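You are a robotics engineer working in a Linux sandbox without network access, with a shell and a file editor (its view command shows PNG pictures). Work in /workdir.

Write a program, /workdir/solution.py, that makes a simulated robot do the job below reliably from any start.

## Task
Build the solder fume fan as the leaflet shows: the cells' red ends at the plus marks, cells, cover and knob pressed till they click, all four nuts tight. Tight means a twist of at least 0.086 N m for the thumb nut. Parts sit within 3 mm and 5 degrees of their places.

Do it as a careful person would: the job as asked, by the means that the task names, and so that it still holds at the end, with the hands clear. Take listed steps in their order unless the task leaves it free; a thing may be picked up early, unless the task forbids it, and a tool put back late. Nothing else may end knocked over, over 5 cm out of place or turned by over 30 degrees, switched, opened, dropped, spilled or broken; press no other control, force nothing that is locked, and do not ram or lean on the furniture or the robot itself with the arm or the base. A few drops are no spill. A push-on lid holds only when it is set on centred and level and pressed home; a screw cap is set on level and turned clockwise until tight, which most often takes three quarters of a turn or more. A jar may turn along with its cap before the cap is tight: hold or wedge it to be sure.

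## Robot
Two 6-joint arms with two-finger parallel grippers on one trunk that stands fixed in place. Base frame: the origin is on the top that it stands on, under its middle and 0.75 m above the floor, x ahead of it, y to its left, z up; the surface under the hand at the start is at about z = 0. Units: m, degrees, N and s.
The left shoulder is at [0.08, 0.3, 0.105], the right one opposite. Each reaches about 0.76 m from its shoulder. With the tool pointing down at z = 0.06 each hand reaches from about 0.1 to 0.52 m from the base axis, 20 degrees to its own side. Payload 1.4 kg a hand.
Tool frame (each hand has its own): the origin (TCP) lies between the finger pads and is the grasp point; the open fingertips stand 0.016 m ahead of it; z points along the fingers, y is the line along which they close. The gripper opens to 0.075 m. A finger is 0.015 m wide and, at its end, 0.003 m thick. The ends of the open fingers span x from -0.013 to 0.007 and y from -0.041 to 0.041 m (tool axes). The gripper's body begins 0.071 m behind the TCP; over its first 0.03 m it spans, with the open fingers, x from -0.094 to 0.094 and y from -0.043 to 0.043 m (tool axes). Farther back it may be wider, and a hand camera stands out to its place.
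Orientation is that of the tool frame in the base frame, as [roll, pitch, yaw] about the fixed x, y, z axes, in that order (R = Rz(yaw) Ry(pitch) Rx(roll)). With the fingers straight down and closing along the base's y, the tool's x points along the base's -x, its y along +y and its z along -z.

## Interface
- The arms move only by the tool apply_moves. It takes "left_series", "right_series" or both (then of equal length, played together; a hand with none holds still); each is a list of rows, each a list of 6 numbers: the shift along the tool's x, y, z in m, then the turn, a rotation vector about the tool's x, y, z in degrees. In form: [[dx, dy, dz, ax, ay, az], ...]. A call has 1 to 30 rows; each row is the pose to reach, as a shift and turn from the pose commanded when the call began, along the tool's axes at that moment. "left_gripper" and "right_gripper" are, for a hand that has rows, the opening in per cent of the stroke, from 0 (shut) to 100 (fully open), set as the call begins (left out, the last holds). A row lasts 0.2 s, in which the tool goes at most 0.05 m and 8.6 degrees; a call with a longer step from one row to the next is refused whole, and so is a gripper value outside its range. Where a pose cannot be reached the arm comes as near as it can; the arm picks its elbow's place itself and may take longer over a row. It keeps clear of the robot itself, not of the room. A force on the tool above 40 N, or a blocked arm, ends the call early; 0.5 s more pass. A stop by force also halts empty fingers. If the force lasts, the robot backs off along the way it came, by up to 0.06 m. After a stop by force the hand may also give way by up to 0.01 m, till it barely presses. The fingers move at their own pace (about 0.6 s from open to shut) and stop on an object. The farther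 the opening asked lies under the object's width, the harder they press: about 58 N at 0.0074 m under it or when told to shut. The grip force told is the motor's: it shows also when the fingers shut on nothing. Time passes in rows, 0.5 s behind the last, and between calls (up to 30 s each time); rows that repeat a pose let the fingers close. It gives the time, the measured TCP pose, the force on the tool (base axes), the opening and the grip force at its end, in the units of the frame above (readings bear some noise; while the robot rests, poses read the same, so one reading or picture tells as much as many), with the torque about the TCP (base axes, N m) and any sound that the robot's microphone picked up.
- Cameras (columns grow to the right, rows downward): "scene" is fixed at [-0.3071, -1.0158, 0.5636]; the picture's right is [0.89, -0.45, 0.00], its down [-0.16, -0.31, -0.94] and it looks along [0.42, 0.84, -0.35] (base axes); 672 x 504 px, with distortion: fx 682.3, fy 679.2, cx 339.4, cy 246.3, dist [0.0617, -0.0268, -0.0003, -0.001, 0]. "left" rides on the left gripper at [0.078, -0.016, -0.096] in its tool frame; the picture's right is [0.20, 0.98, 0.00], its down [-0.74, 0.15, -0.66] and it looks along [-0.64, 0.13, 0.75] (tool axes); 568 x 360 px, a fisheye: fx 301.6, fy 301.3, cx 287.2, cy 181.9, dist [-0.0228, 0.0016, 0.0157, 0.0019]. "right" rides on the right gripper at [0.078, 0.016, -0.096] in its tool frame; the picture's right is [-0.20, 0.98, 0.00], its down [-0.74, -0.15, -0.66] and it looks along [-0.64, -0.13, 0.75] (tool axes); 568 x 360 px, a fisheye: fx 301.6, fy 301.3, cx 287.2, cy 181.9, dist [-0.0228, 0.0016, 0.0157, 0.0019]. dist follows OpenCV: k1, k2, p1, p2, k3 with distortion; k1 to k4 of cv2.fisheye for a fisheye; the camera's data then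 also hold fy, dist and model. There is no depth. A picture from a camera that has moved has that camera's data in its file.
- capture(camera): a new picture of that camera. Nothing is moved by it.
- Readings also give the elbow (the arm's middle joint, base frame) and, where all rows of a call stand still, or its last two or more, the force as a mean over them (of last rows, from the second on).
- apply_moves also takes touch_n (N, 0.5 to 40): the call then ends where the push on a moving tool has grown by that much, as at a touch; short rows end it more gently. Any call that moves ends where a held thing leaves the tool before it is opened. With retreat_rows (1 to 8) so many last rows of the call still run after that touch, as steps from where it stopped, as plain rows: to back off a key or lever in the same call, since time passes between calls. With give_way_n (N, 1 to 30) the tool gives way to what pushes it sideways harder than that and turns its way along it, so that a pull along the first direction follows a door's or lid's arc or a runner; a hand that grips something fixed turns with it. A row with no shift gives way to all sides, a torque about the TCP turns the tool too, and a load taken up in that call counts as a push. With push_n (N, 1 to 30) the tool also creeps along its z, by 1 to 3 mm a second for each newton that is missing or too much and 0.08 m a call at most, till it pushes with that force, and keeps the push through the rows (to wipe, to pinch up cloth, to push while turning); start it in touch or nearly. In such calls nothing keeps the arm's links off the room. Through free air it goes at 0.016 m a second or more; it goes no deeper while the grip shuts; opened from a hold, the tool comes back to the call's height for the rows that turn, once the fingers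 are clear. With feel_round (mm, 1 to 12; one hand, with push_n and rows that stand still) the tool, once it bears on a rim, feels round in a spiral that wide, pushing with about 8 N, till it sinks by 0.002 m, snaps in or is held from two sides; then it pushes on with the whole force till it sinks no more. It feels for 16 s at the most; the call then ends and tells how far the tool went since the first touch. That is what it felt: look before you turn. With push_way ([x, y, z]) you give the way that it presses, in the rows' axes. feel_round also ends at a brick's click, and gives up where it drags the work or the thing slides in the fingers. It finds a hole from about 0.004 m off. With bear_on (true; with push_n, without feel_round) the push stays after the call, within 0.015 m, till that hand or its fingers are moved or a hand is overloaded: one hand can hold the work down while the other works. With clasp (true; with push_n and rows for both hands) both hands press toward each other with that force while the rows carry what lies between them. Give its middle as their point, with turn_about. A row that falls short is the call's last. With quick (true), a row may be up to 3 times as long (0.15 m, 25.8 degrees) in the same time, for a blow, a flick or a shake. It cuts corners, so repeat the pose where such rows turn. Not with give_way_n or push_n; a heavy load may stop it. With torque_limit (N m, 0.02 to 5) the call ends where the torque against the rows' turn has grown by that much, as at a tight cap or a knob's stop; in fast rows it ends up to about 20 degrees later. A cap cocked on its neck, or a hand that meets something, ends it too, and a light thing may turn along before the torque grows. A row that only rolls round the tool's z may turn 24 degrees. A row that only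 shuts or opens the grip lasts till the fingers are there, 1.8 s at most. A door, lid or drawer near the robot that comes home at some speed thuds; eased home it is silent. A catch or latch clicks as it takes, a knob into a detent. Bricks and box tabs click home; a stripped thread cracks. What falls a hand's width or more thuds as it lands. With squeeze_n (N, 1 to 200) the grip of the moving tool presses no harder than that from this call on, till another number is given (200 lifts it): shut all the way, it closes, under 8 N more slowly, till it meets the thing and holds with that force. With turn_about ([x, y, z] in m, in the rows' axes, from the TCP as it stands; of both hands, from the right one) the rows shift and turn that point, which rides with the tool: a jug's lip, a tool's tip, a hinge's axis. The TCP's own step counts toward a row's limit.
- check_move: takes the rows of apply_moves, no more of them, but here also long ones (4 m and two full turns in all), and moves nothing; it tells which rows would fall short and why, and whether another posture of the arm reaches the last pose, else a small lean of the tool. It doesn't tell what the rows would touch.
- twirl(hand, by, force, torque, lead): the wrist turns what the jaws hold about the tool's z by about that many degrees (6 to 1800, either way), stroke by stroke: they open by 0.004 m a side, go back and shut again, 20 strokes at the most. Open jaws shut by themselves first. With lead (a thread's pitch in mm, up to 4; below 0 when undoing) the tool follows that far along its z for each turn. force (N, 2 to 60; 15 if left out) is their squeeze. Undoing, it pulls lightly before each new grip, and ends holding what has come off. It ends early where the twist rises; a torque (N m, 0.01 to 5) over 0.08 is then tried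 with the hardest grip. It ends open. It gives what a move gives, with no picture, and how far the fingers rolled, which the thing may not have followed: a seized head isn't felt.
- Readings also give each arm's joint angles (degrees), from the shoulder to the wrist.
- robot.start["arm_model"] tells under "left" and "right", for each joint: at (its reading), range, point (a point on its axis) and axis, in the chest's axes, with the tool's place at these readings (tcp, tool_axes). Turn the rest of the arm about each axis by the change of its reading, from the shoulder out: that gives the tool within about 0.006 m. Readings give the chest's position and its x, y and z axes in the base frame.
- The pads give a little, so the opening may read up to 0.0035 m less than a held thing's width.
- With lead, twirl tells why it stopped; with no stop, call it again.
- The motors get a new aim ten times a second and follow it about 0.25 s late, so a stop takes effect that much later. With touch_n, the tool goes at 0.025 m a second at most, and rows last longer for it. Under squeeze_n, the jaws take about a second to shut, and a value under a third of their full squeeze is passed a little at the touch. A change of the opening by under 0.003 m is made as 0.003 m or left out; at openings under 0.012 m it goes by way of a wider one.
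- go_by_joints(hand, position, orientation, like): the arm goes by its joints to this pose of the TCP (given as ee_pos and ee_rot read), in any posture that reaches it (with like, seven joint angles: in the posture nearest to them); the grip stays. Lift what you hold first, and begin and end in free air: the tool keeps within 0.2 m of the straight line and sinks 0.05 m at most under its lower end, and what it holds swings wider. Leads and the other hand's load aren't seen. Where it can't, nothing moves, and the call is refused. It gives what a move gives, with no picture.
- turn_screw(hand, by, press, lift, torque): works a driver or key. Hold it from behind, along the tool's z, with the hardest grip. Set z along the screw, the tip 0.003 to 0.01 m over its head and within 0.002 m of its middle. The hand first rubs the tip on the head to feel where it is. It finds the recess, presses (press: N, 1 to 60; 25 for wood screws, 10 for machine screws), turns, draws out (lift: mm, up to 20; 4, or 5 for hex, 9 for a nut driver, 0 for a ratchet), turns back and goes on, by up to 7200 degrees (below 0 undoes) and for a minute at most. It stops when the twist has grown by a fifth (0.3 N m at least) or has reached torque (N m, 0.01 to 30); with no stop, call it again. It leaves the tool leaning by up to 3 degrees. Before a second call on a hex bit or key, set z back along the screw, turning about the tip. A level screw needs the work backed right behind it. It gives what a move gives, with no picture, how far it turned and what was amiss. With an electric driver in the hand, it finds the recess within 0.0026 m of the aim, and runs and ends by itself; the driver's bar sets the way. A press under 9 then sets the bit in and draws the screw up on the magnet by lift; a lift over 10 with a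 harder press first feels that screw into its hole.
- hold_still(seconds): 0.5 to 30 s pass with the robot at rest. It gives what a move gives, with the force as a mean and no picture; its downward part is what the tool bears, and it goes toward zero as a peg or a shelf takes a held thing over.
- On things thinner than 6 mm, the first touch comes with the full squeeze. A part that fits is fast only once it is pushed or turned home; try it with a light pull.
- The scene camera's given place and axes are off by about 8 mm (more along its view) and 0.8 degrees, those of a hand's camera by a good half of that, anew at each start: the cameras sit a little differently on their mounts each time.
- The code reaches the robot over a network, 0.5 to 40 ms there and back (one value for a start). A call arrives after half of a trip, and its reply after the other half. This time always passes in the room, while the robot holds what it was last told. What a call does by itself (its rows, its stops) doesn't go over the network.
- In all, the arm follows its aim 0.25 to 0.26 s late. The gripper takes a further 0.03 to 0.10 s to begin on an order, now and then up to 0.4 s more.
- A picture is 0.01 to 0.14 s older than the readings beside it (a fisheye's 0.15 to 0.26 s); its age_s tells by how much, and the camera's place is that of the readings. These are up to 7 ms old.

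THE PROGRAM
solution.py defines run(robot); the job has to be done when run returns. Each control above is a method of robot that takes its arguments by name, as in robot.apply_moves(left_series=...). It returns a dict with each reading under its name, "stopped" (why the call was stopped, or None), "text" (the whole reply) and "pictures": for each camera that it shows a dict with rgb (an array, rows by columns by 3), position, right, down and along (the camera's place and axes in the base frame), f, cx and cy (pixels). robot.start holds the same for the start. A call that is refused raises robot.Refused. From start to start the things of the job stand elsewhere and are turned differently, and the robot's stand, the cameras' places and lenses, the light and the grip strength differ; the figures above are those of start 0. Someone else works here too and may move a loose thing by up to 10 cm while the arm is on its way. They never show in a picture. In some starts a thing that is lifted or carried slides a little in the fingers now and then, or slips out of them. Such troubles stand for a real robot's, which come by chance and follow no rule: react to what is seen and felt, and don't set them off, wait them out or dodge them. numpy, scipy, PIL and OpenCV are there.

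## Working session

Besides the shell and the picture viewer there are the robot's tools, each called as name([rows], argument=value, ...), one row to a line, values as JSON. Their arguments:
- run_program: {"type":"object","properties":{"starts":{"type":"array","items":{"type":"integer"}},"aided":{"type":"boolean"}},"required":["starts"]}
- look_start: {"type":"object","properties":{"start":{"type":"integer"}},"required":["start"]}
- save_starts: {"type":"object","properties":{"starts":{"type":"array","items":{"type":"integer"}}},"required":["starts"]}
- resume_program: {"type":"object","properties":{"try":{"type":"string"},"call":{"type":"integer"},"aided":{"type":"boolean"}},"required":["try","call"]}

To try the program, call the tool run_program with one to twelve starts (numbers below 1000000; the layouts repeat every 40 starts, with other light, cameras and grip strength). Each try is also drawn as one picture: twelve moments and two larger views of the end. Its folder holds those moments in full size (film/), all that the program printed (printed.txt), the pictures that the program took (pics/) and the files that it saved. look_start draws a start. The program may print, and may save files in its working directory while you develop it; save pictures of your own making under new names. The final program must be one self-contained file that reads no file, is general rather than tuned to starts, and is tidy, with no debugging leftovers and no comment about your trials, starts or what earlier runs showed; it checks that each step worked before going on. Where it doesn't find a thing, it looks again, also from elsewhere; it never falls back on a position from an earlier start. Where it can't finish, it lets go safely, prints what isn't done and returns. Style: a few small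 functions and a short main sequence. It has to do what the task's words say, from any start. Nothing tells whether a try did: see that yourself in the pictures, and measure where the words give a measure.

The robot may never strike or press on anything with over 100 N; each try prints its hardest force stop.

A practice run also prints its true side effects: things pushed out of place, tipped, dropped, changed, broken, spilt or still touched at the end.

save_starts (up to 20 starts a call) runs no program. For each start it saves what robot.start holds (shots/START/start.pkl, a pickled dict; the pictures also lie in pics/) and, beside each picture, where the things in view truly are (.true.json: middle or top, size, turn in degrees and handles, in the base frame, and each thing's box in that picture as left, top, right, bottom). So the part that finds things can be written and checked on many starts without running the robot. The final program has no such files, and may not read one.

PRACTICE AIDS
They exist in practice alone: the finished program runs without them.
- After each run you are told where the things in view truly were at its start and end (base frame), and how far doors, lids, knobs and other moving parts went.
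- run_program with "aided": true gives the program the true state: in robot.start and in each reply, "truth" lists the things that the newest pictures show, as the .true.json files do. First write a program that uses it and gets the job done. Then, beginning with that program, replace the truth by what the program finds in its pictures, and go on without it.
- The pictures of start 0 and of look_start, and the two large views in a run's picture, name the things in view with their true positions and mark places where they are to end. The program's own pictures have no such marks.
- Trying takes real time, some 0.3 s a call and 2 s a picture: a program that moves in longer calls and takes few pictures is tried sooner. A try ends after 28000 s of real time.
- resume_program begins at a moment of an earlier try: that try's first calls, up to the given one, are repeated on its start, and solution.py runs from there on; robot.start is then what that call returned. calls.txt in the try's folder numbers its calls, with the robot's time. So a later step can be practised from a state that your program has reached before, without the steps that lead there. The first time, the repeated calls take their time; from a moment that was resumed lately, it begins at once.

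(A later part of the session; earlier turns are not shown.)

```bash
cd /workdir && cat src/g_bench.py src/h_plan.py
```

```text
# ---------------------------------------------------------------- the bench

KIT = {'cover': 1, 'fan': 1, 'frame': 1, 'guard': 1, 'cell': 2, 'filter': 1, 'nut': 4, 'knob': 1, 'spacer': 4}
LEVELS = {'guard': (13, 0), 'cell': (14, 9)}  # heights of a part's origin on the tray and on the table
LOOKOUTS = [  # x, y toward the arm's side, z, heading toward the other side, lean
    (.30, .30, .14, 0, 0), (.34, .16, .14, 20, 5), (.28, .04, .135, 10, 10), (.17, .15, .15, -15, 0),
    (.18, .20, .16, 75, 0), (.14, .12, .14, 120, 0), (.30, .10, .135, 130, 0), (.29, .32, .15, 105, 0)]
FULLY_OPEN, FAINT = 0.075, 0.42
MAP_CELL = 3 * MM


def lookouts(arm, swivel=0.0):
    return [arm.eased(pointing_down((x, arm.sign * y, z), arm.sign * (swivel - heading), lean))
            for x, y, z, heading, lean in LOOKOUTS]


class Bench:
    """The arms, the parts and what is known of them."""

    def __init__(self, robot):
        self.belief = Belief()
        self.arms = [Arm(robot, side, self.belief) for side in ('left', 'right')]
        self.base, self.trunk, self.sighting = Thing(self.belief, 'base'), Thing(self.belief, 'trunk'), Frame(self.belief)
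        self.things = [self.base, self.trunk] + [Thing(self.belief, kind) for kind, count in KIT.items() for _ in range(count)]
        self.first_doubts = np.diag(self.belief.P).copy()
        self.view, self.clutter, self.searches, self.blocked = None, None, 0, []
        self.far = FIELD[1, 0]  # the leaflets lean back from somewhere beyond this x

    def known(self):
        return [thing for thing in self.things if thing.known and (not isinstance(thing.parent, Thing) or thing.parent.known)]

    def held(self, arm):
        return next((thing for thing in self.known() if thing.parent is arm.tool), None)

    def routes(self, arm, T, gap):
        """Ways over to T at travelling height, those first that keep clear of the robot's own body."""
        trunk, tight = Obstacles([self.trunk]), []
        ends = arm.aloft(arm.tool.T), arm.aloft(T)
        for least_x, least_y in ((-1, -1), (0.14, -1), (-1, 0.16), (0.2, -1), (0.25, -1)):
            out = [pose((max(E[0, 3], least_x), arm.sign * max(arm.sign * E[1, 3], least_y), E[2, 3]), E[:3, :3]) for E in ends]
            route = np.clip([arm.tool.angles_for(E) for E in (*out, ends[1])], LOWEST + 1, HIGHEST - 1)
            if not np.isnan(route).any():
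                room = np.array([trunk.clearances(arm, arm.tool.pose_at(q), gap).min() for q in joint_path([arm.aim, *route])])
                if room.min() > 0.012:
                    yield route
                else:
                    tight.append((np.exp(-room / (3 * MM)).max() + 0.01 * len(tight), route))
        yield from (route for _, route in sorted(tight, key=lambda option: option[0]))

    def travel(self, arm, T, gap=None):
        """Rises, swings over and comes down to T. The fingers move only once the hand is up."""
        with contextlib.suppress(OutOfReach):
            if arm.aloft(arm.tool.T)[2, 3] > arm.tool.T[2, 3] + 5 * MM:
                arm.glide(arm.aloft(arm.tool.T), rest=0)
        for route in itertools.islice(self.routes(arm, T, round(max(arm.tool.gap, gap or 0), 2)), 3):
            with contextlib.suppress(OutOfReach):
                arm.swing([*route, arm.tool.angles_for(T)], gap=gap)
                return arm.settle()
        raise OutOfReach('no way leads to a pose')

    def park(self, arm):
        if not arm.parked:
            self.travel(arm, pointing_down((0.27, 0.37 * arm.sign, 0.16), 15 * arm.sign))
            arm.parked = True

    def bring(self, arm, T, gap=None):
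        """Takes a hand to T, or as near as it gets, with the other arm out of the way."""
        self.park(self.arms[arm is self.arms[0]])
        self.travel(arm, arm.eased(T), gap)

    def observe(self, view, wanted, **options):
        return observe(self.belief, view, self.known(), wanted, **options)

    def look(self, arm):
        """Takes a picture. Gives the things that show where they should."""
        self.view = arm.view()
        return self.observe(self.view, self.known(), least=FAINT)

    def sight(self, arm, doubts):
        """Looks at things that may have strayed by the given variances, or by more. Gives those that don't show."""
        for thing, variances in doubts.items():
            thing.loosen(variances)
        self.look(arm)
        scores = {thing: self.showing(thing) for thing in doubts}
        for thing, widening in itertools.product(doubts, (10, 60)):
            if scores[thing] < 0.6:
                before = self.belief.saved()
                thing.loosen(doubts[thing] * widening)
                self.observe(self.view, self.family(thing), least=FAINT)
                if self.showing(thing) > max(scores[thing] + 0.12, 0.5):
                    scores[thing] = self.showing(thing)
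                else:
                    self.belief.x, self.belief.P = before
        return [thing for thing in doubts if scores[thing] <= FAINT]

    def family(self, thing):
        return [other for other in self.known() if thing in (other, other.parent)]

    def showing(self, thing):
        """The share of a thing's edges, or of a large part on it, that the last picture showed."""
        return max(share for other, (share, size) in self.view.scores.items()
                   if other is thing or size > 40 and getattr(other, 'parent', None) is thing)

    def fit_mount(self, views):
        """Finds how the camera sits on the hand from the fingers, which stay sharp in the mean picture."""
        mean = copy.copy(views[0])
        mean.rgb = np.mean([view.rgb for view in views], axis=0)
        for widest in (40, 25, 12):
            fit_view(self.belief, mean, [], [], widest)
        for view in views:
            self.observe(view, [], widest=4)

    def fit_base(self, views):
        """Finds the base in the pictures of an arm whose errors are not yet known."""
        belief, base, was_known = self.belief, self.base, self.base.known
        sightings = sorted([(*candidates('base', [view], 1, 0)[0], view) for view in views], key=lambda s: -s[0])
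        for _, T, view in sightings:
            before = belief.saved()
            if not was_known:
                base.put(None, T, lying(50, 30))
            now = view.tool.q, view.tool.play, view.tool.gap
            view.tool.arrive(*view.readings)
            self.sighting.put(view.tool.camera, inverse(view.T) @ T, np.zeros(6))
            J, miss = base.jacobian() - self.sighting.jacobian(), twist_between(base.T, self.sighting.T)
            step, belief.P = belief.weigh(J, 1 / spread(5, 5, 1e3, 1e3, 1e3, 4), miss)
            belief.x += step
            found = self.observe(view, [base], least=0.7)
            view.tool.arrive(*now)
            if found and view.scores[base][1] > 100:
                return [self.observe(other, [base], least=0.65) for _, _, other in sightings]
            belief.x, belief.P, base.known = *before, was_known
        raise Setback('the base was not found')

    def adopt(self, thing, T, views, parent=None, shift=2.5, least=0.55):
        """Checks a place where a thing may lie against the pictures that show it best."""
        before = *self.belief.saved(), thing.parent, thing.anchor
        thing.put(parent, T, lying(shift, 5, 1.5 if thing.kind in LEVELS else 0.15))
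        weights = np.array([view.shades_at(thing.T[None, None, :3, 3])[1].item() for view in views])
        best = [views[k] for k in np.argsort(-weights)[:3] if weights[k] > max(0.25 * weights.max(), 0.05)]
        agreeing = [view for view in best if thing in self.observe(view, self.family(thing), least=least)]
        if 2 * len(agreeing) > len(best) and not thing.mistaken(agreeing[0]):
            return True
        self.belief.x, self.belief.P, thing.parent, thing.anchor, thing.known = *before, False
        return False

    def vacant(self, T):
        """Whether a part can lie at this place: short of the leaflets, not behind a pillar and not inside another thing."""
        x, y = (T - self.trunk.T)[:2, 3]
        return T[0, 3] < self.far + 0.04 and (x > 0.095 or abs(y) < 0.2) and all(
            solid.distance(act(inverse(place), T[None, :3, 3] + 2 * MM * UP)).min() > 3 * MM
            for thing in self.known() for solid, place in thing.pieces())

    def leads(self, thing, views):
        """The free places in these pictures that look most like a thing. The base is told by its cover once that is on."""
        if thing is self.base:
            mark = next((other for other in self.things if other.kind == 'cover' and other.parent is thing), thing)
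            offset = inverse(mark.T) @ thing.T
            return [T @ flat_pose((0, 0, 0), yaw) @ offset for _, T in candidates(mark.kind, views, 3, -offset[2, 3] / MM) for yaw in (0, 180)
                    if T[0, 3] < self.far]
        found = [c for level in LEVELS.get(thing.kind, (0,)) for c in candidates(thing.kind, views, 24, level)]
        return [T for score, T in sorted(found, key=lambda c: -c[0]) if score > 0.2 and self.vacant(T)][:6]

    def seek(self, thing, views):
        """Looks in these pictures for a thing whose place is not known."""
        if thing is self.trunk:
            guesses = sorted(itertools.product(np.arange(-2, 3) * 0.012, repeat=2), key=np.linalg.norm)
            return any(self.adopt(thing, pose((*guess, 0)), views, shift=6, least=0.7) for guess in guesses)
        return any(self.adopt(thing, T, views) for T in self.leads(thing, views))

    def take_stock(self, views):
        """Calibrates both arms and finds the parts, from pictures of the whole table."""
        for arm in self.arms:
            own = [view for view in views if view.tool is arm.tool]
            self.fit_mount(own)
            self.fit_base(own)
        for _ in range(2):
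            for thing in self.things:
                if not thing.known:
                    self.seek(thing, views)
            for view in views:
                self.observe(view, self.known())
            self.belief.P = np.diag(self.first_doubts)
            for thing in self.known():
                thing.put(None, flat_pose(thing.T[:3, 3] * (1, 1, thing.kind in LEVELS), yaw_of(thing.T)),
                          lying(10, 5 * (thing is not self.trunk), 1.5 if thing.kind in LEVELS else 0.15))
            for view in views:
                self.observe(view, self.known(), widest=4)
        if not self.trunk.known:
            self.trunk.put(None, pose(), np.zeros(6))
        self.far = max(act(T, solid.points)[:, 0].max() for thing in self.known() for solid, T in thing.pieces())
        self.clutter = (chart(views, field_grid(MAP_CELL, 0), ['table'])[0]['table'] < 0.45) & ~self.footprints(self.known(), 8 * MM)

    def footprints(self, things, margin):
        """A map of where these things stand."""
        covered = np.zeros(field_grid(MAP_CELL, 0).shape[:2], np.uint8)
        for solid, T in [piece for thing in things for piece in thing.pieces()]:
            outline = cv2.convexHull(np.round((act(T, solid.points)[:, :2] - FIELD[0]) / MAP_CELL).astype(np.int32)[:, ::-1].copy())
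            cv2.fillConvexPoly(covered, outline, 1)
        return cv2.distanceTransform(1 - covered, cv2.DIST_L2, 3) * MAP_CELL <= margin

    def survey(self):
        """Pictures of the whole table."""
        views = []
        for arm in self.arms:
            for T in lookouts(arm, 8 * self.searches):
                self.travel(arm, T)
                views.append(arm.view())
            self.park(arm)
        self.searches += 1
        return views

    def inspect(self, thing, parent, anchor, heading):
        """Looks steeply down on a place, toward that heading if an arm can. Tells whether the thing is there or near by."""
        planner, place = Planner(self, thing), (parent.T @ anchor if parent else anchor)[:2, 3]
        stations = [(arm, pointing_down((*place, 0.125), heading + swivel, lean), abs(swivel) / 120 + lean / 15)
                    for arm in self.arms for swivel in range(-180, 180, 30) for lean in (0, 15, 30)]
        arm, T, _ = min(stations, key=lambda s: planner.cost(s[0], s[1], FULLY_OPEN, 0) + s[2])
        self.look_from(arm, T)
        guesses = [(parent, anchor)] + [(None, T) for T in self.leads(thing, [self.view]) if np.linalg.norm(T[:2, 3] - place) < 0.11]
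        return any(self.adopt(thing, T, [self.view], parent, 3 + 3 * (thing is self.base), 0.6) for parent, T in guesses)

    def look_from(self, arm, T):
        self.bring(arm, T, None if self.held(arm) else FULLY_OPEN)
        self.look(arm)

    def find(self, thing):
        """Looks for a thing where it was thought to be, then from ever farther around, and closely at all that looks like it."""
        thing.known, self.searches = False, self.searches + 1
        last, checked = thing.T[:3, 3], []
        stations = [(arm, T) for arm in self.arms for T in lookouts(arm, 12 * np.sin(self.searches))]
        stations.sort(key=lambda s: np.linalg.norm(s[1][:2, 3] - 0.08 * s[1][:2, 0] - last[:2]) + 0.1 * s[0].parked)
        with contextlib.suppress(OutOfReach):
            if last.any() and self.inspect(thing, thing.parent, thing.local, 70 * self.searches):
                return
        for arm, station in stations:
            with contextlib.suppress(OutOfReach):
                self.look_from(arm, station)
                eye = self.view.T[:3, 3]
                for T in self.leads(thing, [self.view])[:2]:
                    if all(np.linalg.norm(T[:3, 3] - other) > 0.025 for other in checked):
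                        checked.append(T[:3, 3])
                        if self.inspect(thing, None, T, np.degrees(np.arctan2(*(T[:3, 3] - eye)[1::-1]))):
                            return
        raise Fruitless(f'the {thing.kind} was not found')


# ---------------------------------------------------------------- choosing grips

GRIPS = {  # width, height of the fingertips over the part's origin, step between headings, opening to each side
    'cell': (18, -4, 180, 4), 'cover': (58, 11, 180, 7), 'knob': (16.5, 4, 15, 6), 'spacer': (12.8, 2, 15, 6),
    'fan': (60, 12, 90, 7), 'frame': (60, 3.5, 90, 7), 'filter': (39, 3.5, 90, 6), 'guard': (60, 0, 90, 7),
    'nut': (16.9, 3.5, 15, 6)}
LEANS = (0, 10, 20, 30, -10, -20)
BODY = [block(98, 88, -101, -62, 'finger', (-44, 0)), block(58, 58, -190, -101, 'finger', (-44, 0)),
        block(80, 44, -124, -90, 'finger', (22, 0))]
CAMERA_BOX = block(44, 44, -145, -88, 'finger', (86, 0), 10)


def open_gap(kind):
    return (GRIPS[kind][0] + 2 * GRIPS[kind][3]) * MM


def grip_pose(kind, heading, lean):
    """A tool pose in a part's frame."""
    return pointing_down((0, 0, (GRIPS[kind][1] + 0.08 * abs(lean)) * MM), heading, lean) @ pose(-FINGER_TIP * MM * UP)


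def symmetric_turns(kind):
    return [flat_pose((0, 0, 0), yaw) for yaw in range(0, 360, SYMMETRY[kind] or GRIPS[kind][2])]


@functools.cache
def hand_points(arm, gap):
    """Points on the edges of a hand, in the tool frame, and its pieces."""
    pieces = hand_pieces(np.eye(4), gap)[:-1] + [(solid, np.eye(4)) for solid in BODY] + [(CAMERA_BOX, pose((0, -0.018 * arm.sign, 0)))]
    return np.concatenate([act(T, solid.points[::1 if solid.centre[2] > -0.01 else 4]) for solid, T in pieces]), pieces


def pillar_room(arm, T, gap):
    """How far a hand stays, by its readings, outside the envelope that the controller keeps round a pillar, its foot and the upper arm."""
    joints, _, read = arm_chain(arm.tool.angles_for(T))
    points, lens = hand_points(arm, gap)[0], act(read, np.array([0.09, -0.02 * arm.sign, -0.136]))
    x, y, z = act(arm.pillar @ read, points[points[:, 0] < 0.01]).T
    x, y = x - 0.06, abs(y) - 0.3
    pillar = np.linalg.norm([x, y, z - np.clip(z, 0.038, 0.108)], axis=0).min() - 0.061
    foot = np.linalg.norm(np.maximum([abs(x) - 0.036, abs(y) - 0.1, z - 0.052], 0), axis=0).min() - 0.009
    upper_arm = np.linalg.norm(np.linspace(joints[1], joints[2], 20) - lens, axis=1).min() - 0.063
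    return np.nan_to_num(np.min([pillar, foot, upper_arm, np.linalg.norm(np.maximum(lens, (-1, -1, 0))) - 0.087]), nan=1)


class Obstacles:
    """Things that the hand has to keep clear of, as far as they rise over a floor."""

    def __init__(self, things, floor=0.0):
        pieces = [(solid, thing.T, 4 * MM * (thing.kind == 'trunk')) for thing in things
                  for solid in SOLIDS[thing.kind] + KEEP_OUT * (thing.kind == 'trunk')]
        self.pieces = [(solid, inverse(T), act(T, solid.points[::1 + len(solid.points) // 150]), act(T, solid.centre), margin)
                       for solid, T, margin in pieces if not solid.painted and act(T, solid.points)[:, 2].max() > floor]

    def clearances(self, arm, T, gap):
        """The distances from a hand to the pillars and to the pieces near it."""
        points, own = hand_points(arm, gap)
        points, back = act(T, points), inverse(T)

        def from_hand(places):
            return np.min([solid.distance(act(back, places) - place[:3, 3]) for solid, place in own], 0)

        away = from_hand(np.array([piece[3] for piece in self.pieces]))
        return np.array([min(solid.distance(act(into, points)).min(), from_hand(theirs).min()) - margin
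                         for (solid, into, theirs, _, margin), far in zip(self.pieces, away) if far < solid.radius + 0.015]
                        + [pillar_room(arm, T, gap) + 2 * MM])


class Planner:
    """Rates hand poses by the room that the joints and the things around leave them."""

    def __init__(self, bench, moved, floor=0.0):
        self.bench, self.kind = bench, moved.kind
        self.obstacles = Obstacles([thing for thing in bench.known() if thing is not moved], floor)
        self.trunk = Obstacles([bench.trunk])
        self.screens = [piece for thing in bench.known() if thing.parent is bench.base and thing is not moved for piece in thing.pieces()[:1]]

    def hidden(self, arm, T):
        """The share of the space between the fingertips that the fitted parts hide from the hand's camera."""
        eye, marks = (T @ arm.tool.camera.local)[:3, 3], act(T, np.array([(0, -6, 9), (0, 6, 9), (-6, 0, 9), (6, 0, 9)]) * MM)
        far = np.linalg.norm(marks - eye, axis=1)
        return (cast(self.screens, eye, (marks - eye) / far[:, None])[0] < far).mean()

    def cost(self, arm, T, gap, rise):
        """What speaks against a hand pose that is reached from straight above."""
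        angles = [arm.tool.angles_for(E) for E in (T, raised(T, rise))]
        room = min(map(joint_room, angles))
        if room < 1.5:
            return np.inf
        points = act(T, hand_points(arm, gap)[0])
        cells = np.clip((points[:, :2] - FIELD[0]) / MAP_CELL, 0, np.subtract(self.bench.clutter.shape, 1)).astype(int)
        lowness = np.exp(-points[:, 2] / 0.02)
        to_leaflet = (self.bench.far + 0.55 * points[:, 2] - points[:, 0]).min()
        way_down = [self.trunk.clearances(arm, raised(T, z), gap).min() for z in (0.04, 0.08, 0.12) if T[0, 3] < 0.22]
        return (4 / room + (angles[0][5] / 120) ** 2 + np.exp((angles[0][2] - 143) / 4) + np.exp(-to_leaflet / 0.02) + 3 * self.hidden(arm, T)
                + 6 * np.exp(-np.r_[self.obstacles.clearances(arm, T, gap), min(way_down, default=1) + 3 * MM] / (2.5 * MM)).sum()
                + 6 * lowness @ self.bench.clutter[tuple(cells.T)] / (lowness.sum() + 5)
                + sum(4 * np.exp(-rows_apart(T, B, 0.005) ** 2 / 8) for B in self.bench.blocked))

    def ratings(self, place, gap, rise):
        """For each arm and each kind of grip on a part at this place: the least cost, and that grip."""
        rated = {}
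        for arm, lean, heading in itertools.product(self.bench.arms, LEANS, range(0, 360, GRIPS[self.kind][2])):
            G, key = grip_pose(self.kind, heading, lean), (arm, lean, heading % (SYMMETRY[self.kind] or 1))
            cost = self.cost(arm, place @ G, gap, rise) + (lean / 21) ** 2
            if key not in rated or cost < rated[key][0]:
                rated[key] = cost, G
        return rated

    def spots(self, thing, count=3):
        """Places on the table with room for a part."""
        bench, grid = self.bench, field_grid(MAP_CELL, LEVELS.get(thing.kind, (0,))[-1] * MM)
        taken = bench.clutter | bench.footprints([other for other in bench.known() if other is not thing], 0)
        room = cv2.distanceTransform(1 - taken.astype(np.uint8), cv2.DIST_L2, 3) * MAP_CELL
        score = np.minimum(room - max(solid.radius for solid in SOLIDS[thing.kind]), 0.025)
        score -= 0.12 * np.hypot(grid[..., 0] - 0.26, 0.6 * grid[..., 1])
        for _ in range(count):
            spot = grid[np.unravel_index(score.argmax(), score.shape)]
            score[np.linalg.norm(grid - spot, axis=-1) < 0.07] = -1
            yield spot
```

```bash
cd /workdir && cat src/i_job.py
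```

```text
# ---------------------------------------------------------------- taking and leaving parts

class Step:
    """A kind of part, its seat on the base, and how high over the seat it first touches."""

    def __init__(self, kind, at, height, entry):
        self.kind, self.seat, self.entry = kind, pose(np.r_[at, height] * MM), entry * MM
        self.floor = (height + (entry if kind == 'filter' else 0) + 2.5) * MM  # the fingers stay over this
        self.part, self.clicked, self.done = None, False, False


SOFT_GRIPS = {'spacer': 0.0092, 'filter': 0.036}  # openings that hold these without squashing them
REGRIP_COST = 2.5


def sliding(arm):
    """The covariance for a held part, which may slide down between the pads or turn there."""
    down = np.r_[arm.tool.T[2, :3] * 1.5 * MM, 0, 0, 0]
    return np.diag(spread(0.25, 0.1, 0.25, 0.1, 1.5, 0.1)) + np.outer(down, down)


def holds(arm, kind):
    return arm.clasps() and -3.6 < arm.tool.gap / MM - GRIPS[kind][0] < 0.4


def head_room(kind):
    """How far a hand must rise from its grip till the fingertips are over the part."""
    return max(solid.points[:, 2].max() for solid in SOLIDS[kind]) - GRIPS[kind][1] * MM + 4 * MM


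def snug_gap(kind):
    return (GRIPS[kind][0] + 5) * MM


def require(bench, arm, doubts):
    """Looks at some things. One that doesn't show, and isn't felt in the hand, has to be found again."""
    for thing in bench.sight(arm, doubts):
        if thing.parent is not arm.tool or not holds(arm, thing.kind):
            thing.known = thing.parent is arm.tool
            raise Setback(f'the {thing.kind} is not where it should be')


def seat_ratings(bench, thing, step):
    return Planner(bench, thing, step.floor).ratings(bench.base.T @ step.seat, snug_gap(step.kind), step.entry + 8 * MM)


def choose_grip(bench, parts, step):
    """The part, arm and grip that serve a step best, and the least cost that any grip has at the seat."""
    seats = seat_ratings(bench, parts[0], step)
    ideal = min(cost for cost, _ in seats.values())
    options = [(cost + min(seats[key][0], ideal + REGRIP_COST + 0.5), thing, key[0], G) for thing in parts
               for key, (cost, G) in Planner(bench, thing).ratings(thing.T, open_gap(step.kind), head_room(step.kind)).items()]
    cost, thing, arm, G = min(options, key=lambda option: option[0])
    if cost == np.inf:
        raise Setback(f'the {step.kind} or its seat is out of reach')
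    return thing, arm, G, ideal


def approach(bench, arm, thing, G):
    """Brings the open fingers down round a part, looking on the way."""
    bench.blocked.append(thing.T @ G)
    bench.bring(arm, raised(thing.T @ G, head_room(thing.kind) + 0.026), open_gap(thing.kind))
    require(bench, arm, {thing: pushed(1.5, 1)})
    arm.glide(raised(thing.T @ G, head_room(thing.kind)))
    require(bench, arm, {thing: pushed(0.7, 0.5)})
    trim = np.array([0, 0, -1.5 * MM, 0, 0, 0])
    for tolerance in np.linspace(1.3, 2.3, 5) * MM:
        arm.glide(nudged(thing.T @ G, trim), shift=0.01)
        require(bench, arm, {thing: pushed(0.7, 0.5)})
        miss = twist_between(arm.tool.T, thing.T @ G) * (1, 1, 1, 0, 0, bool(SYMMETRY[thing.kind]))
        if np.linalg.norm(miss * (1, 1, 0.6, 0, 0, 0.02)) < tolerance:
            return bench.blocked.pop()
        trim = np.clip(trim + 0.6 * miss, -0.008, 0.008)
    raise Setback(f'the fingers did not get down round the {thing.kind}')


def pick(bench, arm, thing, G):
    """Grips a part and lifts it a little. The fingers square and centre it as they shut."""
    approach(bench, arm, thing, G)
    arm.grip(SOFT_GRIPS.get(thing.kind, 0), rows=5)
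    if not holds(arm, thing.kind):
        raise Setback(f'the fingers did not get hold of the {thing.kind}')
    H = inverse(arm.tool.T) @ thing.T
    if SYMMETRY[thing.kind]:
        k = np.abs(H[1, :3]).argmax()
        H[:3, :3] = Rotation.align_vectors([(0, 1, 0)], [H[:3, k] * np.sign(H[1, k])])[0].as_matrix() @ H[:3, :3]
    H[1, 3] = 0
    thing.put(arm.tool, H, spread(0.5, 0.25, 0.4, 0.4, 1, 0.4))
    require(bench, arm, {thing: spread(0.7, 0.1, 0.1, 0.1, 1.5, 0.1)})
    arm.glide(arm.eased(raised(arm.tool.T, 0.03)))
    if not holds(arm, thing.kind):
        raise Setback(f'the {thing.kind} has slipped')


def let_go(arm, thing, parent, place, variances):
    """Opens the fingers a little and draws them straight up, clear of the rods."""
    arm.grip(snug_gap(thing.kind))
    thing.put(parent, place, variances)
    arm.glide(arm.eased(raised(arm.tool.T, max(0.095 - arm.tool.T[2, 3], 0.02))))


def put_aside(bench, arm, thing, step):
    """Sets a held part down on the bare table, turned so that a good grip for its seat can be had."""
    kind, planner, options = thing.kind, Planner(bench, thing), []
    seats = seat_ratings(bench, thing, step)
    for spot, yaw in itertools.product(planner.spots(thing), range(0, SYMMETRY[kind] or 1, 30)):
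        place = flat_pose(spot, yaw)
        onward = min(cost + seats[key][0] for key, (cost, _) in planner.ratings(place, open_gap(kind), head_room(kind)).items())
        options += [(min(onward, 50) + planner.cost(arm, place @ S @ inverse(thing.local), snug_gap(kind), 0.02), place @ S)
                    for S in symmetric_turns(kind)]
    place = min(options, key=lambda option: option[0])[1]
    bench.bring(arm, raised(place @ inverse(thing.local), 0.03))
    bench.sight(arm, {thing: sliding(arm)})
    arm.glide(arm.eased(raised(place @ inverse(thing.local), -3 * MM)), shift=0.008)
    let_go(arm, thing, None, flat_pose((*thing.T[:2, 3], place[2, 3]), yaw_of(thing.T)), lying(1.5, 3))


# ---------------------------------------------------------------- fitting parts

CLICKING = ('cell', 'cover', 'knob')


class Fitting:
    """Guides a held part onto its seat."""

    def __init__(self, bench, arm, step, ideal):
        self.bench, self.arm, self.step, self.thing, self.trim = bench, arm, step, step.part, np.zeros(6)
        self.dither = pose()
        planner, grip = Planner(bench, self.thing, step.floor), inverse(self.thing.local)
        cost, self.seat = min(((planner.cost(arm, bench.base.T @ step.seat @ S @ grip, snug_gap(step.kind), step.entry + 8 * MM),
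                                step.seat @ S) for S in symmetric_turns(step.kind)), key=lambda option: option[0])
        if cost > ideal + REGRIP_COST:
            raise Setback(f'the {step.kind} needs another grip')
        arm.sounds = ''

    def hand(self):
        """The hand's pose with the part on its seat."""
        return self.bench.base.T @ self.seat @ self.dither @ inverse(self.thing.local)

    def height(self):
        return self.thing.T[2, 3] - (self.bench.base.T @ self.seat)[2, 3]

    def move(self, *heights, shift=0.005):
        self.arm.glide(*(nudged(raised(self.hand(), height), self.trim) for height in heights), shift=shift)
        if not holds(self.arm, self.step.kind):
            raise Setback(f'the {self.step.kind} has slipped')

    def enter(self):
        """Hovers over the seat, lines the part up by sight and lowers it till it has gone in, trying ever farther around."""
        bench, arm, thing, entry = self.bench, self.arm, self.thing, self.step.entry
        guided, doubts, touches = thing.kind in ('cell', 'cover'), {bench.base: pushed(0.5, 0.3)}, 0
        bench.bring(arm, raised(self.hand(), entry + 0.02))
        require(bench, arm, {thing: sliding(arm), bench.base: pushed(1, 0.5)})
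        for attempt in range(16):
            self.move(entry + 8 * MM, entry + MM)
            require(bench, arm, doubts)
            miss = twist_between(arm.tool.T, self.hand()) * (1, 1, 0, 0, 0, bool(SYMMETRY[thing.kind]))
            self.trim += 0.55 * miss
            if np.linalg.norm(miss * (1, 1, 1, 1, 1, 0.035)) < (1.3 if guided else 0.7 + 0.05 * attempt) * MM:
                self.move(entry - 7 * MM)
                if guided or self.height() < entry - (1.1 if thing.kind == 'nut' else 2.5) * MM:
                    return
                if thing.kind != 'filter':  # the touch may have shifted it; the filter shows too badly here to tell
                    doubts[thing] = sliding(arm) / 4
                touches += 1
                self.dither = pose(turn(2, 137.5 * touches)[:, 0] * 0.45 * np.sqrt(touches) * MM)
        raise Setback(f'the {thing.kind} did not go in')

    def press_home(self):
        """Lowers the part onto its seat, and presses one that clicks till it does."""
        kind, entry = self.step.kind, self.step.entry
        for height in np.linspace(entry - 7 * MM, -4 * MM, int(entry / 0.025) + 2)[1:]:
            self.move(height, shift=0.006)
        forces = [7, 12, 17, 22, 27, 32] if kind in CLICKING else [5, 9, 13]
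        while not self.clicked() and (kind in CLICKING or self.height() > 2.5 * MM):
            if not forces:
                raise Setback(f'the {kind} did not go home')
            self.arm.bear_down(nudged(self.hand(), self.trim), self.thing.local[:3, 3], forces.pop(0))
        self.move(self.height() - 2 * MM, shift=0.008)

    def clicked(self):
        return 'snap' in self.arm.sounds

    def lower(self):
        """The filter drops into its pocket, a nut gets its first turn, and all else is taken right down."""
        if self.thing.kind == 'filter':
            self.move(6 * MM)
        elif self.thing.kind == 'nut':
            G = flat_pose((0, 0, 0), yaw_of(self.bench.base.T @ self.seat)) @ inverse(self.thing.local)
            Wrench(self.bench, self.arm, self.step, G).stroke()
        else:
            self.press_home()

    def finish(self):
        """Brings the part home, lets go and looks at it. Only a part that cannot be fast yet is ever lifted off again."""
        bench, thing, doubt = self.bench, self.thing, spread(0.5, 0.5, 1, 1, 1, 1)
        try:
            self.lower()
        except Setback:
            if self.arm.clasps() and not self.clicked() and thing.kind != 'nut':
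                raise
        self.step.clicked = self.clicked()
        if thing.kind == 'nut':
            return let_go(self.arm, thing, bench.base, raised(self.seat, FREE_THREAD), np.zeros(6))
        let_go(self.arm, thing, bench.base, self.seat, doubt)
        require(bench, self.arm, {bench.base: pushed(1, 0.5)} | ({} if self.step.clicked else {thing: doubt}))


def seated(bench, step):
    """Whether a step's part has clicked, is on its thread, or has been seen on its seat."""
    if step.kind in CLICKING:
        return step.clicked
    if not (step.part and step.part.known and step.part.parent is bench.base):
        return False
    T, period = inverse(step.seat) @ step.part.local, SYMMETRY[step.kind] or 1e-3
    height = 6 if step.kind == 'filter' else 2.5  # the dark gap round the filter makes it look nearer than it is
    return step.kind == 'nut' or (np.linalg.norm(T[:2, 3]) < 2.8 * MM and abs(T[2, 3]) < height * MM and tilt_of(T) < 4.5
                                  and abs((yaw_of(T) + period / 2) % period - period / 2) < 4.5)


# ---------------------------------------------------------------- tightening nuts

TIGHT = 0.14  # N m, with a margin over the 0.086 asked for
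PITCH, FREE_THREAD = 0.7 * MM, 4 * MM


class Wrench:
    """Turns a nut on its rod, stroke by stroke, with the whole hand going round the rod."""

    def __init__(self, bench, arm, step, G):
        self.bench, self.arm, self.step, self.G, self.angle = bench, arm, step, G, 0.0

    def hand(self, angle, press=0.0):
        rod = self.bench.base.T @ self.step.seat
        return flat_pose((*rod[:2, 3], self.step.part.T[2, 3] - press), angle) @ self.G

    def height(self):
        return self.step.part.T[2, 3] - (self.bench.base.T @ self.step.seat)[2, 3]

    def limit(self, way):
        """The angle at which a turn clockwise (-1) or back (1) runs out of room."""
        trunk = Obstacles([self.bench.trunk])
        for angle in self.angle + way * np.arange(0, 300, 5):
            T = self.hand(angle + 5 * way)
            if joint_room(self.arm.tool.angles_for(T)) < 3 or trunk.clearances(self.arm, T, open_gap('nut')).min() < 5 * MM:
                break
        return angle

    def sweep(self, way, pace, press=0.0, wait=0, **options):
        """Turns as far as there is room, by pace degrees a row. Tells whether the torque limit ended it."""
        end = self.limit(way)
        angles = np.r_[[self.angle] * wait, self.angle + (end - self.angle) * eased_steps(abs(end - self.angle) / pace), end, end]
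        stopped = self.arm.send([self.arm.tool.angles_for(self.hand(angle, press)) for angle in angles], quick=True, **options)
        self.angle = (yaw_of(self.arm.tool.T @ inverse(self.G)) - end + 30) % 360 + end - 30 if stopped else end
        return stopped

    def stroke(self):
        """One turn clockwise, slower near the seat. Gives the angle turned, and whether the nut's twist ended it."""
        start = self.angle
        stopped = self.sweep(-1, 15 if self.height() > 0.8 * MM else 10, 2.5 * MM, torque_limit=TIGHT)
        return start - self.angle, stopped


def widest_wrench(bench, step):
    """The arm, wound back round a nut, that can make the longest strokes."""
    options = []
    for arm, heading in itertools.product(bench.arms, range(0, 360, 60)):
        wrench = Wrench(bench, arm, step, raised(grip_pose('nut', heading, 0), MM))
        wrench.angle = end = wrench.limit(-1)
        wrench.angle = wrench.limit(1)
        options.append((wrench.angle - end - 25 * arm.parked, wrench))
    return max(options, key=lambda option: option[0])[1]


def tighten(bench, step):
    """Screws a nut down till it resists with enough twist right at the start of a stroke."""
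    wrench, nut, turned = widest_wrench(bench, step), step.part, 0
    arm, drift = wrench.arm, {bench.base: pushed(1, 1)}
    bench.bring(arm, raised(wrench.hand(wrench.angle), 0.03), open_gap('nut'))
    require(bench, arm, drift)
    arm.glide(wrench.hand(wrench.angle), shift=0.01)
    while turned < 1.7 * 360 * FREE_THREAD / PITCH:
        require(bench, arm, drift)
        arm.send([arm.tool.angles_for(wrench.hand(wrench.angle))] * 4, gap=0)
        if not holds(arm, 'nut'):
            nut.known = False
            raise Setback('a nut is not on its rod')
        angle, stopped = wrench.stroke()
        turned += max(angle, 60)
        nut.put(bench.base, raised(step.seat, max(wrench.height() - PITCH * angle / 360, 0) * (not stopped)), np.zeros(6))
        if stopped and angle < 50:
            arm.grip(open_gap('nut'))
            return arm.glide(arm.eased(raised(arm.tool.T, 0.025)))
        wrench.sweep(1, 20, wait=3, gap=open_gap('nut'))
    raise Fruitless('a nut does not come tight')


# ---------------------------------------------------------------- the job

def leaflet():
    return ([Step('cell', HOLDER + bay, 27, 12) for bay in BAYS] + [Step('cover', HOLDER, 16, 20), Step('knob', SHAFT, 18, 9.6)]
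            + [Step('spacer', STACK + hole, 16, 57) for hole in HOLES]
            + [Step('fan', STACK, 25, 48), Step('frame', STACK, 50, 23), Step('filter', STACK, 52, 10), Step('guard', STACK, 62, 11)]
            + [Step('nut', STACK + hole, 67.4, 5.6) for hole in HOLES])


def empty_hands(bench, step):
    """Lets go of what has not been lifted, puts a held part aside, or notes that it has been dropped."""
    for arm in bench.arms:
        if arm.clasps() and not bench.held(arm):
            arm.grip(arm.tool.gap + 8 * MM)
    if not bench.base.known:
        bench.find(bench.base)
    for arm in bench.arms:
        thing = bench.held(arm)
        if thing and arm.clasps():
            put_aside(bench, arm, thing, step)
        elif thing:
            thing.put(None, flat_pose(thing.T[:3, 3] * (1, 1, 0)), np.zeros(6))
            thing.known = False


def mount(bench, step, parts):
    """Fetches the handiest of some parts, or the one that sits badly, and puts it on its seat."""
    step.part, arm, G, ideal = choose_grip(bench, [thing for thing in parts if thing.parent] or parts, step)
    pick(bench, arm, step.part, G)
    fitting = Fitting(bench, arm, step, ideal)
    fitting.enter()
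    fitting.finish()


def try_step(bench, step, parts):
    empty_hands(bench, step)
    for thing in sorted(parts, key=lambda thing: thing is not step.part):
        if not thing.known and (thing is step.part or not any(other.known for other in parts)):
            with contextlib.suppress(Fruitless):
                bench.find(thing)
    parts = [thing for thing in parts if thing.known]
    if not parts:
        raise Fruitless(f'no {step.kind} was found')
    if not seated(bench, step):
        mount(bench, step, parts)
    if not seated(bench, step):
        raise Setback(f'the {step.kind} is not on its seat')
    if step.kind == 'nut':
        tighten(bench, step)


def carry_out(bench, step, steps):
    """Does a step, trying again after setbacks."""
    step.done, patience = False, 12
    parts = [thing for thing in bench.things if thing.kind == step.kind and not any(s.done and s.part is thing for s in steps)]
    while patience > 0:
        try:
            try_step(bench, step, parts)
            step.done = True
            return
        except Setback as setback:
            print(f'Setback: {setback}.')
            patience -= setback.cost
    empty_hands(bench, step)
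    raise Setback(f'the {step.kind} could not be fitted')


def run(robot):
    bench, steps = Bench(robot), leaflet()
    try:
        bench.take_stock(bench.survey())
        for step in steps + steps[-4:]:  # the nuts are tried a second time once all are on
            carry_out(bench, step, steps)
    except Setback as setback:
        print(f'Giving up: {setback}.')
    for arm in bench.arms:
        with contextlib.suppress(Setback):
            bench.park(arm)
    undone = [step.kind for step in steps if not step.done]
    print('Not done: ' + ', '.join(undone) + '.' if undone else 'The fume fan is built.')
```

```bash
cd /workdir && cat src/a_geom.py src/b_shapes.py
```

```text
"""Builds the solder fume fan with two soft arms and their hand cameras.

The readings of the arms are degrees off, so each picture is matched with shape
models of the fingers and the parts. One Kalman filter keeps the errors of both
arms and the places of all parts, and every move is made in true coordinates.
Lengths are in metres and angles in degrees; the shape models are in millimetres.
"""
import contextlib
import copy
import functools
import itertools

import cv2
import numpy as np
from scipy.linalg import block_diag
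from scipy.spatial import ConvexHull
from scipy.spatial.transform import Rotation

MM = 1e-3
UP = np.array([0.0, 0.0, 1.0])


class Setback(Exception):
    """A step did not work; it may be tried again, at a cost in patience."""
    cost = 1


class OutOfReach(Setback):
    """A hand did not get to a pose."""
    cost = 0.5


class Fruitless(Setback):
    """A long effort, like a search of the whole table, came to nothing."""
    cost = 4


# ---------------------------------------------------------------- poses

def turn(axis, degrees):
    """Rotation about the x, y or z axis (0, 1, 2)."""
    c, s = np.cos(np.radians(degrees)), np.sin(np.radians(degrees))
    i, j = (axis + 1) % 3, (axis + 2) % 3
    R = np.eye(3)
    R[i, i], R[i, j], R[j, i], R[j, j] = c, -s, s, c
    return R


def pose(place=(0, 0, 0), R=np.eye(3)):
    T = np.eye(4)
    T[:3, :3], T[:3, 3] = R, place
    return T


def flat_pose(place, yaw=0.0):
    return pose(place, turn(2, yaw))


def yaw_of(T):
    return np.degrees(np.arctan2(T[1, 0], T[0, 0]))


def tilt_of(T):
    return np.degrees(np.arccos(np.clip(T[2, 2], -1, 1)))


def inverse(T):
    return pose(-T[:3, 3] @ T[:3, :3], T[:3, :3].T)


def act(T, points):
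    return points @ T[:3, :3].T + T[:3, 3]


def nudged(T, twist):
    """T shifted by twist[:3] and turned about its own origin by twist[3:] (radians)."""
    return pose(T[:3, 3] + twist[:3], cv2.Rodrigues(np.array(twist[3:], float))[0] @ T[:3, :3])


def twist_between(A, B):
    """The twist that nudges A to B."""
    return np.r_[B[:3, 3] - A[:3, 3], Rotation.from_matrix(B[:3, :3] @ A[:3, :3].T).as_rotvec()]


def raised(T, height):
    return pose(T[:3, 3] + height * UP, T[:3, :3])


def spread(*sigmas):
    """Variances of a twist from its deviations: three in mm, three in degrees."""
    return np.r_[np.array(sigmas[:3]) * MM, np.radians(sigmas[3:])] ** 2


def pointing_down(place, heading, lean=0.0):
    """Tool pose whose camera looks toward the heading; the fingers lean that way too."""
    return pose(place, turn(2, heading) @ turn(1, 180 - lean))


# ---------------------------------------------------------------- arm geometry
# Both arms use the same six angles here: pan, shoulder, elbow, wrist, side tilt, roll.

LOWEST = np.array([-140, -88, 2, -88, -88, -118.0])
HIGHEST = np.array([140, 118, 175, 88, 88, 118.0])
UPPER_ARM, FOREARM, WRIST = 0.264, np.array([0.245, 0, 0.06]), 0.074
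WRIST_TO_TCP = np.array([0.044, 0, 0.1663])
FLIP = np.diag([-1.0, 1.0, -1.0])


def arm_chain(q):
    """Places and axes of the joints, and the tool pose, from the top of the arm's pillar."""
    R = turn(2, q[0])
    places, axes = [np.zeros(3), R[:, 0] * 0.02], [UP, R[:, 1]]
    for angle, link in ((q[1], UPPER_ARM * UP), (q[2] - 90, FOREARM), (q[3] - 90, -WRIST * UP)):
        R = R @ turn(1, angle)
        places.append(places[-1] + R @ link)
        axes.append(R[:, 1])
    axes[-1] = R[:, 0]
    R = R @ turn(0, q[4]) @ turn(2, q[5]) @ FLIP
    return np.array(places + places[-1:]), np.array(axes + [-R[:, 2]]), pose(places[-1] + R @ WRIST_TO_TCP, R)


def arm_angles(T):
    """Joint angles for a tool pose, seen from the top of the pillar; nan if it is too far."""
    w = T[:3, 3] - T[:3, :3] @ WRIST_TO_TCP
    pan = np.degrees(np.arctan2(w[1], w[0]))
    M = turn(2, -pan) @ T[:3, :3]
    lean = np.arctan2(M[0, 2], -M[2, 2])
    r, h = np.hypot(w[0], w[1]) - 0.02 - WRIST * np.sin(lean), w[2] + WRIST * np.cos(lean)
    a, b, d = UPPER_ARM, np.linalg.norm(FOREARM), np.hypot(r, h)
    if not abs(a - b) < d < a + b:
        return np.full(6, np.nan)
    shoulder = np.degrees(np.arctan2(r, h) - np.arccos((a * a + d * d - b * b) / (2 * a * d)))
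    elbow = 180 + np.degrees(np.arctan2(FOREARM[2], FOREARM[0]) - np.arccos((a * a + b * b - d * d) / (2 * a * b)))
    M = turn(1, np.degrees(lean)) @ M
    side = np.degrees(np.arcsin(np.clip(M[1, 2], -1, 1)))
    return np.array([pan, shoulder, elbow, 180 - np.degrees(lean) - shoulder - elbow, side,
                     yaw_of(turn(0, -side) @ M @ FLIP)])


def joint_room(q):
    """Degrees left to the nearest joint stop."""
    return np.nan_to_num(np.minimum(q - LOWEST, HIGHEST - q).min(), nan=-99)


def gravity_torques(q):
    places, axes, tool = arm_chain(q)
    centres = np.r_[(places[1:4] + places[2:5]) / 2, [places[4], places[4] + 0.07 * tool[:3, 2]]]
    weights = 9.81 * np.array([1.2, 0.9, 0.45, 0.4, 0.7])
    levers = np.array([weights[j - 1:] @ (centres[j - 1:] - places[j]) for j in range(1, 5)])
    return levers[:, 0] * axes[1:5, 1] - levers[:, 1] * axes[1:5, 0]


# ---------------------------------------------------------------- shapes

COLOURS = {  # logarithms, against the table top: brightness, red over green, yellow over blue
    'table': (0, 0, 0), 'slab': (-.55, -.06, -.15), 'slot': (-1.1, -.03, -.1), 'steel': (-.55, 0, 0),
    'black': (-1.35, 0, 0), 'finger': (-1.5, 0, 0), 'white': (.17, 0, 0), 'hole': (-2, np.nan, np.nan),
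    'red': (-.68, .85, .5), 'green': (-.55, -.62, .08), 'teal': (-.6, -.74, -.41), 'blue': (-.68, -.42, -.74),
    'orange': (-.48, .64, .92), 'foam': (-1.35, 0, 0), 'brass': (-.45, .22, .85), 'glint': (.3, .02, .2),
    'yellow': (-.22, .19, 1.15)}
BOLD, PLAIN, FINE, VAGUE = 99, 5, 2, 0  # from how many mm away a piece's edges are sought


class Solid:
    """A convex piece of a model: its planes, and sample points along its edges."""

    def __init__(self, corners, colour, reach=BOLD):
        corners = np.asarray(corners, float)
        hull = ConvexHull(corners)
        planes, face = np.unique(hull.equations.round(5) + 0.0, axis=0, return_inverse=True)
        self.colour, self.reach = colour, reach
        self.normals, self.offsets = planes[:, :3], -planes[:, 3] * MM
        self.centre = (corners.min(0) + corners.max(0)) / 2 * MM
        self.radius = np.linalg.norm(corners * MM - self.centre, axis=1).max()
        self.painted = np.ptp(corners, axis=0).min() < 0.5
        samples = []
        for i, k in itertools.product(range(len(hull.simplices)), range(3)):
            f, g = face[i], face[hull.neighbors[i, k]]
            a, b = corners[np.delete(hull.simplices[i], k)] * MM
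            length = np.linalg.norm(b - a)
            if f < g and length > 0.3 * MM:
                n = int(np.ceil(length / (3 * MM)))
                samples += [[*(a + (b - a) * (u + 0.5) / n), *((b - a) / n), f, g] for u in range(n)]
        samples = np.array(samples)
        self.points, self.steps, self.faces = samples[:, :3], samples[:, 3:6], samples[:, 6:].astype(int)
        self.crease = (self.normals[self.faces].prod(1).sum(1) < 0.55) & (not self.painted and colour != 'foam')

    def outline(self, eye):
        """Which samples lie on edges that show from there."""
        facing = (self.normals @ eye > self.offsets)[self.faces]
        return (facing[:, 0] != facing[:, 1]) | (facing.all(1) & self.crease)

    def hit(self, eye, rays):
        """Distance along each ray (inf for a miss) and the face that it meets."""
        slope = rays @ self.normals.T + 1e-12
        t = (self.offsets - self.normals @ eye) / slope
        entry = np.where(slope < 0, t, -1.0)
        near = entry.max(1)
        return np.where((near > 0) & (near <= np.where(slope > 0, t, 9).min(1)), near, np.inf), entry.argmax(1)

    def distance(self, points):
        return (points @ self.normals.T - self.offsets).max(1)


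def block(width, depth, low, high, colour, at=(0, 0), corner=0.0, reach=BOLD):
    arc = np.radians(np.arange(0, 91, 22.5))
    ring = [(at[0] + sx * (width / 2 - corner + corner * np.cos(a)), at[1] + sy * (depth / 2 - corner + corner * np.sin(a)))
            for sx in (-1, 1) for sy in (-1, 1) for a in arc]
    return Solid([(*p, z) for p in set(ring) for z in (low, high)], colour, reach)


def lathe(profile, colour, at=(0, 0), lying=False, reach=BOLD):
    """A round piece from (diameter, height) pairs; a lying one has its axis along x."""
    n = 24 if profile[0][0] > 5 else 12
    angles = np.arange(n) * 2 * np.pi / n
    scale = 0.5 * (1 + 3.3 / n ** 2)
    corners = np.array([(at[0] + d * scale * np.cos(a), at[1] + d * scale * np.sin(a), z) for d, z in profile for a in angles])
    return Solid(corners[:, [2, 0, 1]] if lying else corners, colour, reach)


def spot(diameter, height, colour, at=(0, 0), reach=FINE):
    return lathe([(diameter, height), (diameter, height + 0.02)], colour, at, reach=reach)


def patch(width, depth, height, colour, at=(0, 0), corner=0.0, reach=BOLD):
    return block(width, depth, height, height + 0.02, colour, at, corner, reach)


SLAB_TOP, FLOOR_TOP, ROD_TOP, SHAFT_TOP = 16.0, 18.0, 73.0, 27.6
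STACK, HOLDER, SHAFT = np.array([42.0, 8.0]), np.array([-40.2, 8.0]), np.array([4.0, -34.0])
HOLES = np.array([(25, 25), (-25, 25), (-25, -25), (25, -25)], float)
BAYS = np.array([(0, 15.2), (0, -15.2)])
PILLARS = np.array([(60, 300), (60, -300)])
KEEP_OUT = [block(72, 200, 0, 54, 'black', at) for at in PILLARS]  # over each plate; a hand cannot go in there


def base_solids():
    solids = [block(162, 92, 0, SLAB_TOP - 0.3, 'slab', corner=7),
              block(70.7, 53, SLAB_TOP, FLOOR_TOP, 'black', HOLDER, reach=VAGUE),
              lathe([(9.6, SLAB_TOP), (9.6, 18)], 'steel', SHAFT, reach=VAGUE),
              lathe([(5, 18), (5, SHAFT_TOP)], 'steel', SHAFT, reach=VAGUE)]
    solids += [patch(37.8, 3, SLAB_TOP, 'slot', STACK + (0, 6 * k), 1.4, FINE) for k in range(-3, 4)]
    solids += [lathe([(3.6, SLAB_TOP), (3.6, ROD_TOP - 1.2), (2, ROD_TOP)], 'steel', STACK + h) for h in HOLES]
    solids += [block(1.2, 53, FLOOR_TOP, 31.4, 'black', HOLDER + (x, 0)) for x in (-34.6, 34.6)]
    for bay in HOLDER + BAYS:
        solids += [patch(12.9, 12.9, FLOOR_TOP + 0.05, 'red', bay + (24.1, 0)),
                   patch(8, 3.7, FLOOR_TOP + 0.05, 'white', bay + (-24, 3.2))]
        solids += [block(7, 1.2, FLOOR_TOP, 29, 'black', bay + (x, y), reach=VAGUE) for x in (-23, 23) for y in (-10, 10)]
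    return solids


def trunk_solids():
    """The robot's own foot and pole, and the pillars of its arms on their plates."""
    ring = [(18 * np.cos(a), 18 * np.sin(a), 0) for a in np.arange(12) * np.pi / 6]
    return [lathe([(100, 0), (100, 45)], 'steel'), lathe([(80, 45), (70, 75), (50, 105)], 'black', reach=VAGUE),
            Solid(np.r_[np.add(ring, (5, 0, 100)), np.add(ring, (-75, 0, 320))], 'black', VAGUE),
            *(lathe([(66, 0), (66, 170)], 'black', at, reach=VAGUE) for at in PILLARS),
            *(block(70, 200, 0, 2, 'black', at, reach=VAGUE) for at in PILLARS)]


def corner_holes(height):
    return [spot(4.2, height + 0.05, 'hole', h, PLAIN) for h in HOLES]


SOLIDS = {
    'base': base_solids(),
    'trunk': trunk_solids(),
    'cell': [lathe([(18, -32.5), (18, 20.5)], 'green', lying=True), lathe([(18, 20.5), (18, 32.5)], 'red', lying=True)],
    'cover': [block(76, 58, 0, 24, 'teal', corner=3)],
    'knob': [lathe([(16.5, 0), (16.5, 15)], 'yellow')],
    'spacer': [lathe([(12.8, 0.4), (12.8, 8.6)], 'blue'), spot(4.2, 9, 'hole')],
    'fan': [block(60, 60, 0, 25, 'black', corner=3), spot(19.3, 25.05, 'white', reach=BOLD)] + corner_holes(25),
    'frame': [block(60, 9.75, 0, 12, 'orange', (0, y), 3) for y in (-25.1, 25.1)] + corner_holes(12)
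    + [block(9.75, 54, 0, 12, 'orange', (x, 0)) for x in (-25.1, 25.1)] + [block(41, 41, 0, 2, 'black', reach=VAGUE)],
    'filter': [block(39, 39, 0.4, 9, 'foam', corner=1.5)],
    'guard': [block(60, 60, 0, 5, 'white', corner=3)] + corner_holes(5)
    + [spot(d, 5.05 + k * 0.03, ('slot', 'white')[k % 2]) for k, d in enumerate((45, 40.4, 35.6, 31, 26.2, 21.6, 16.8, 12.2))]
    + [patch(46, 2.4, 5.35, 'white', reach=VAGUE), patch(2.4, 46, 5.35, 'white', reach=VAGUE)],
    'nut': [lathe([(16.9, 3.2), (16.9, 11.6)], 'brass'), lathe([(12.5, 0), (12.5, 3.2)], 'brass', reach=VAGUE),
            spot(3.8, 12, 'hole')]}


FINGER_TIP = 16.0
FINGER_RINGS = [  # corners of a finger's cross sections, from its tip up
    [(6.5, -0.35, 14.7), (6.5, 2.9, 14.7), (-6, 0, 14.9), (-6, 3.2, 14.9)],
    [(6.4, 0.86, -9.8), (5.9, 7.42, -9.8), (-26.7, 0.45, -9.6), (-26.7, 6, -9.6)],
    [(6.3, 2.34, -39.7), (6.3, 19.23, -39.7), (-55.4, 2.87, -39.4), (-55.4, 16, -39.4)],
    [(8, 2.4, -51), (8, 26, -51), (-95, 3, -51), (-95, 26, -51)],
    [(8, 2.4, -72), (8, 28, -72), (-95, 3, -72), (-95, 28, -72)]]
FINGERS = {side: [Solid(np.array(FINGER_RINGS[k] + FINGER_RINGS[k + 1]) * (1, side, 1), 'finger', BOLD if k < 2 else VAGUE) for k in range(4)]
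           for side in (1, -1)}
PALM = block(102, 90, -110, -60, 'finger', (-43, 0), reach=VAGUE)


def hand_pieces(T, gap):
    return [(solid, T @ pose((0, side * gap / 2, 0))) for side in FINGERS for solid in FINGERS[side]] + [(PALM, T)]
```

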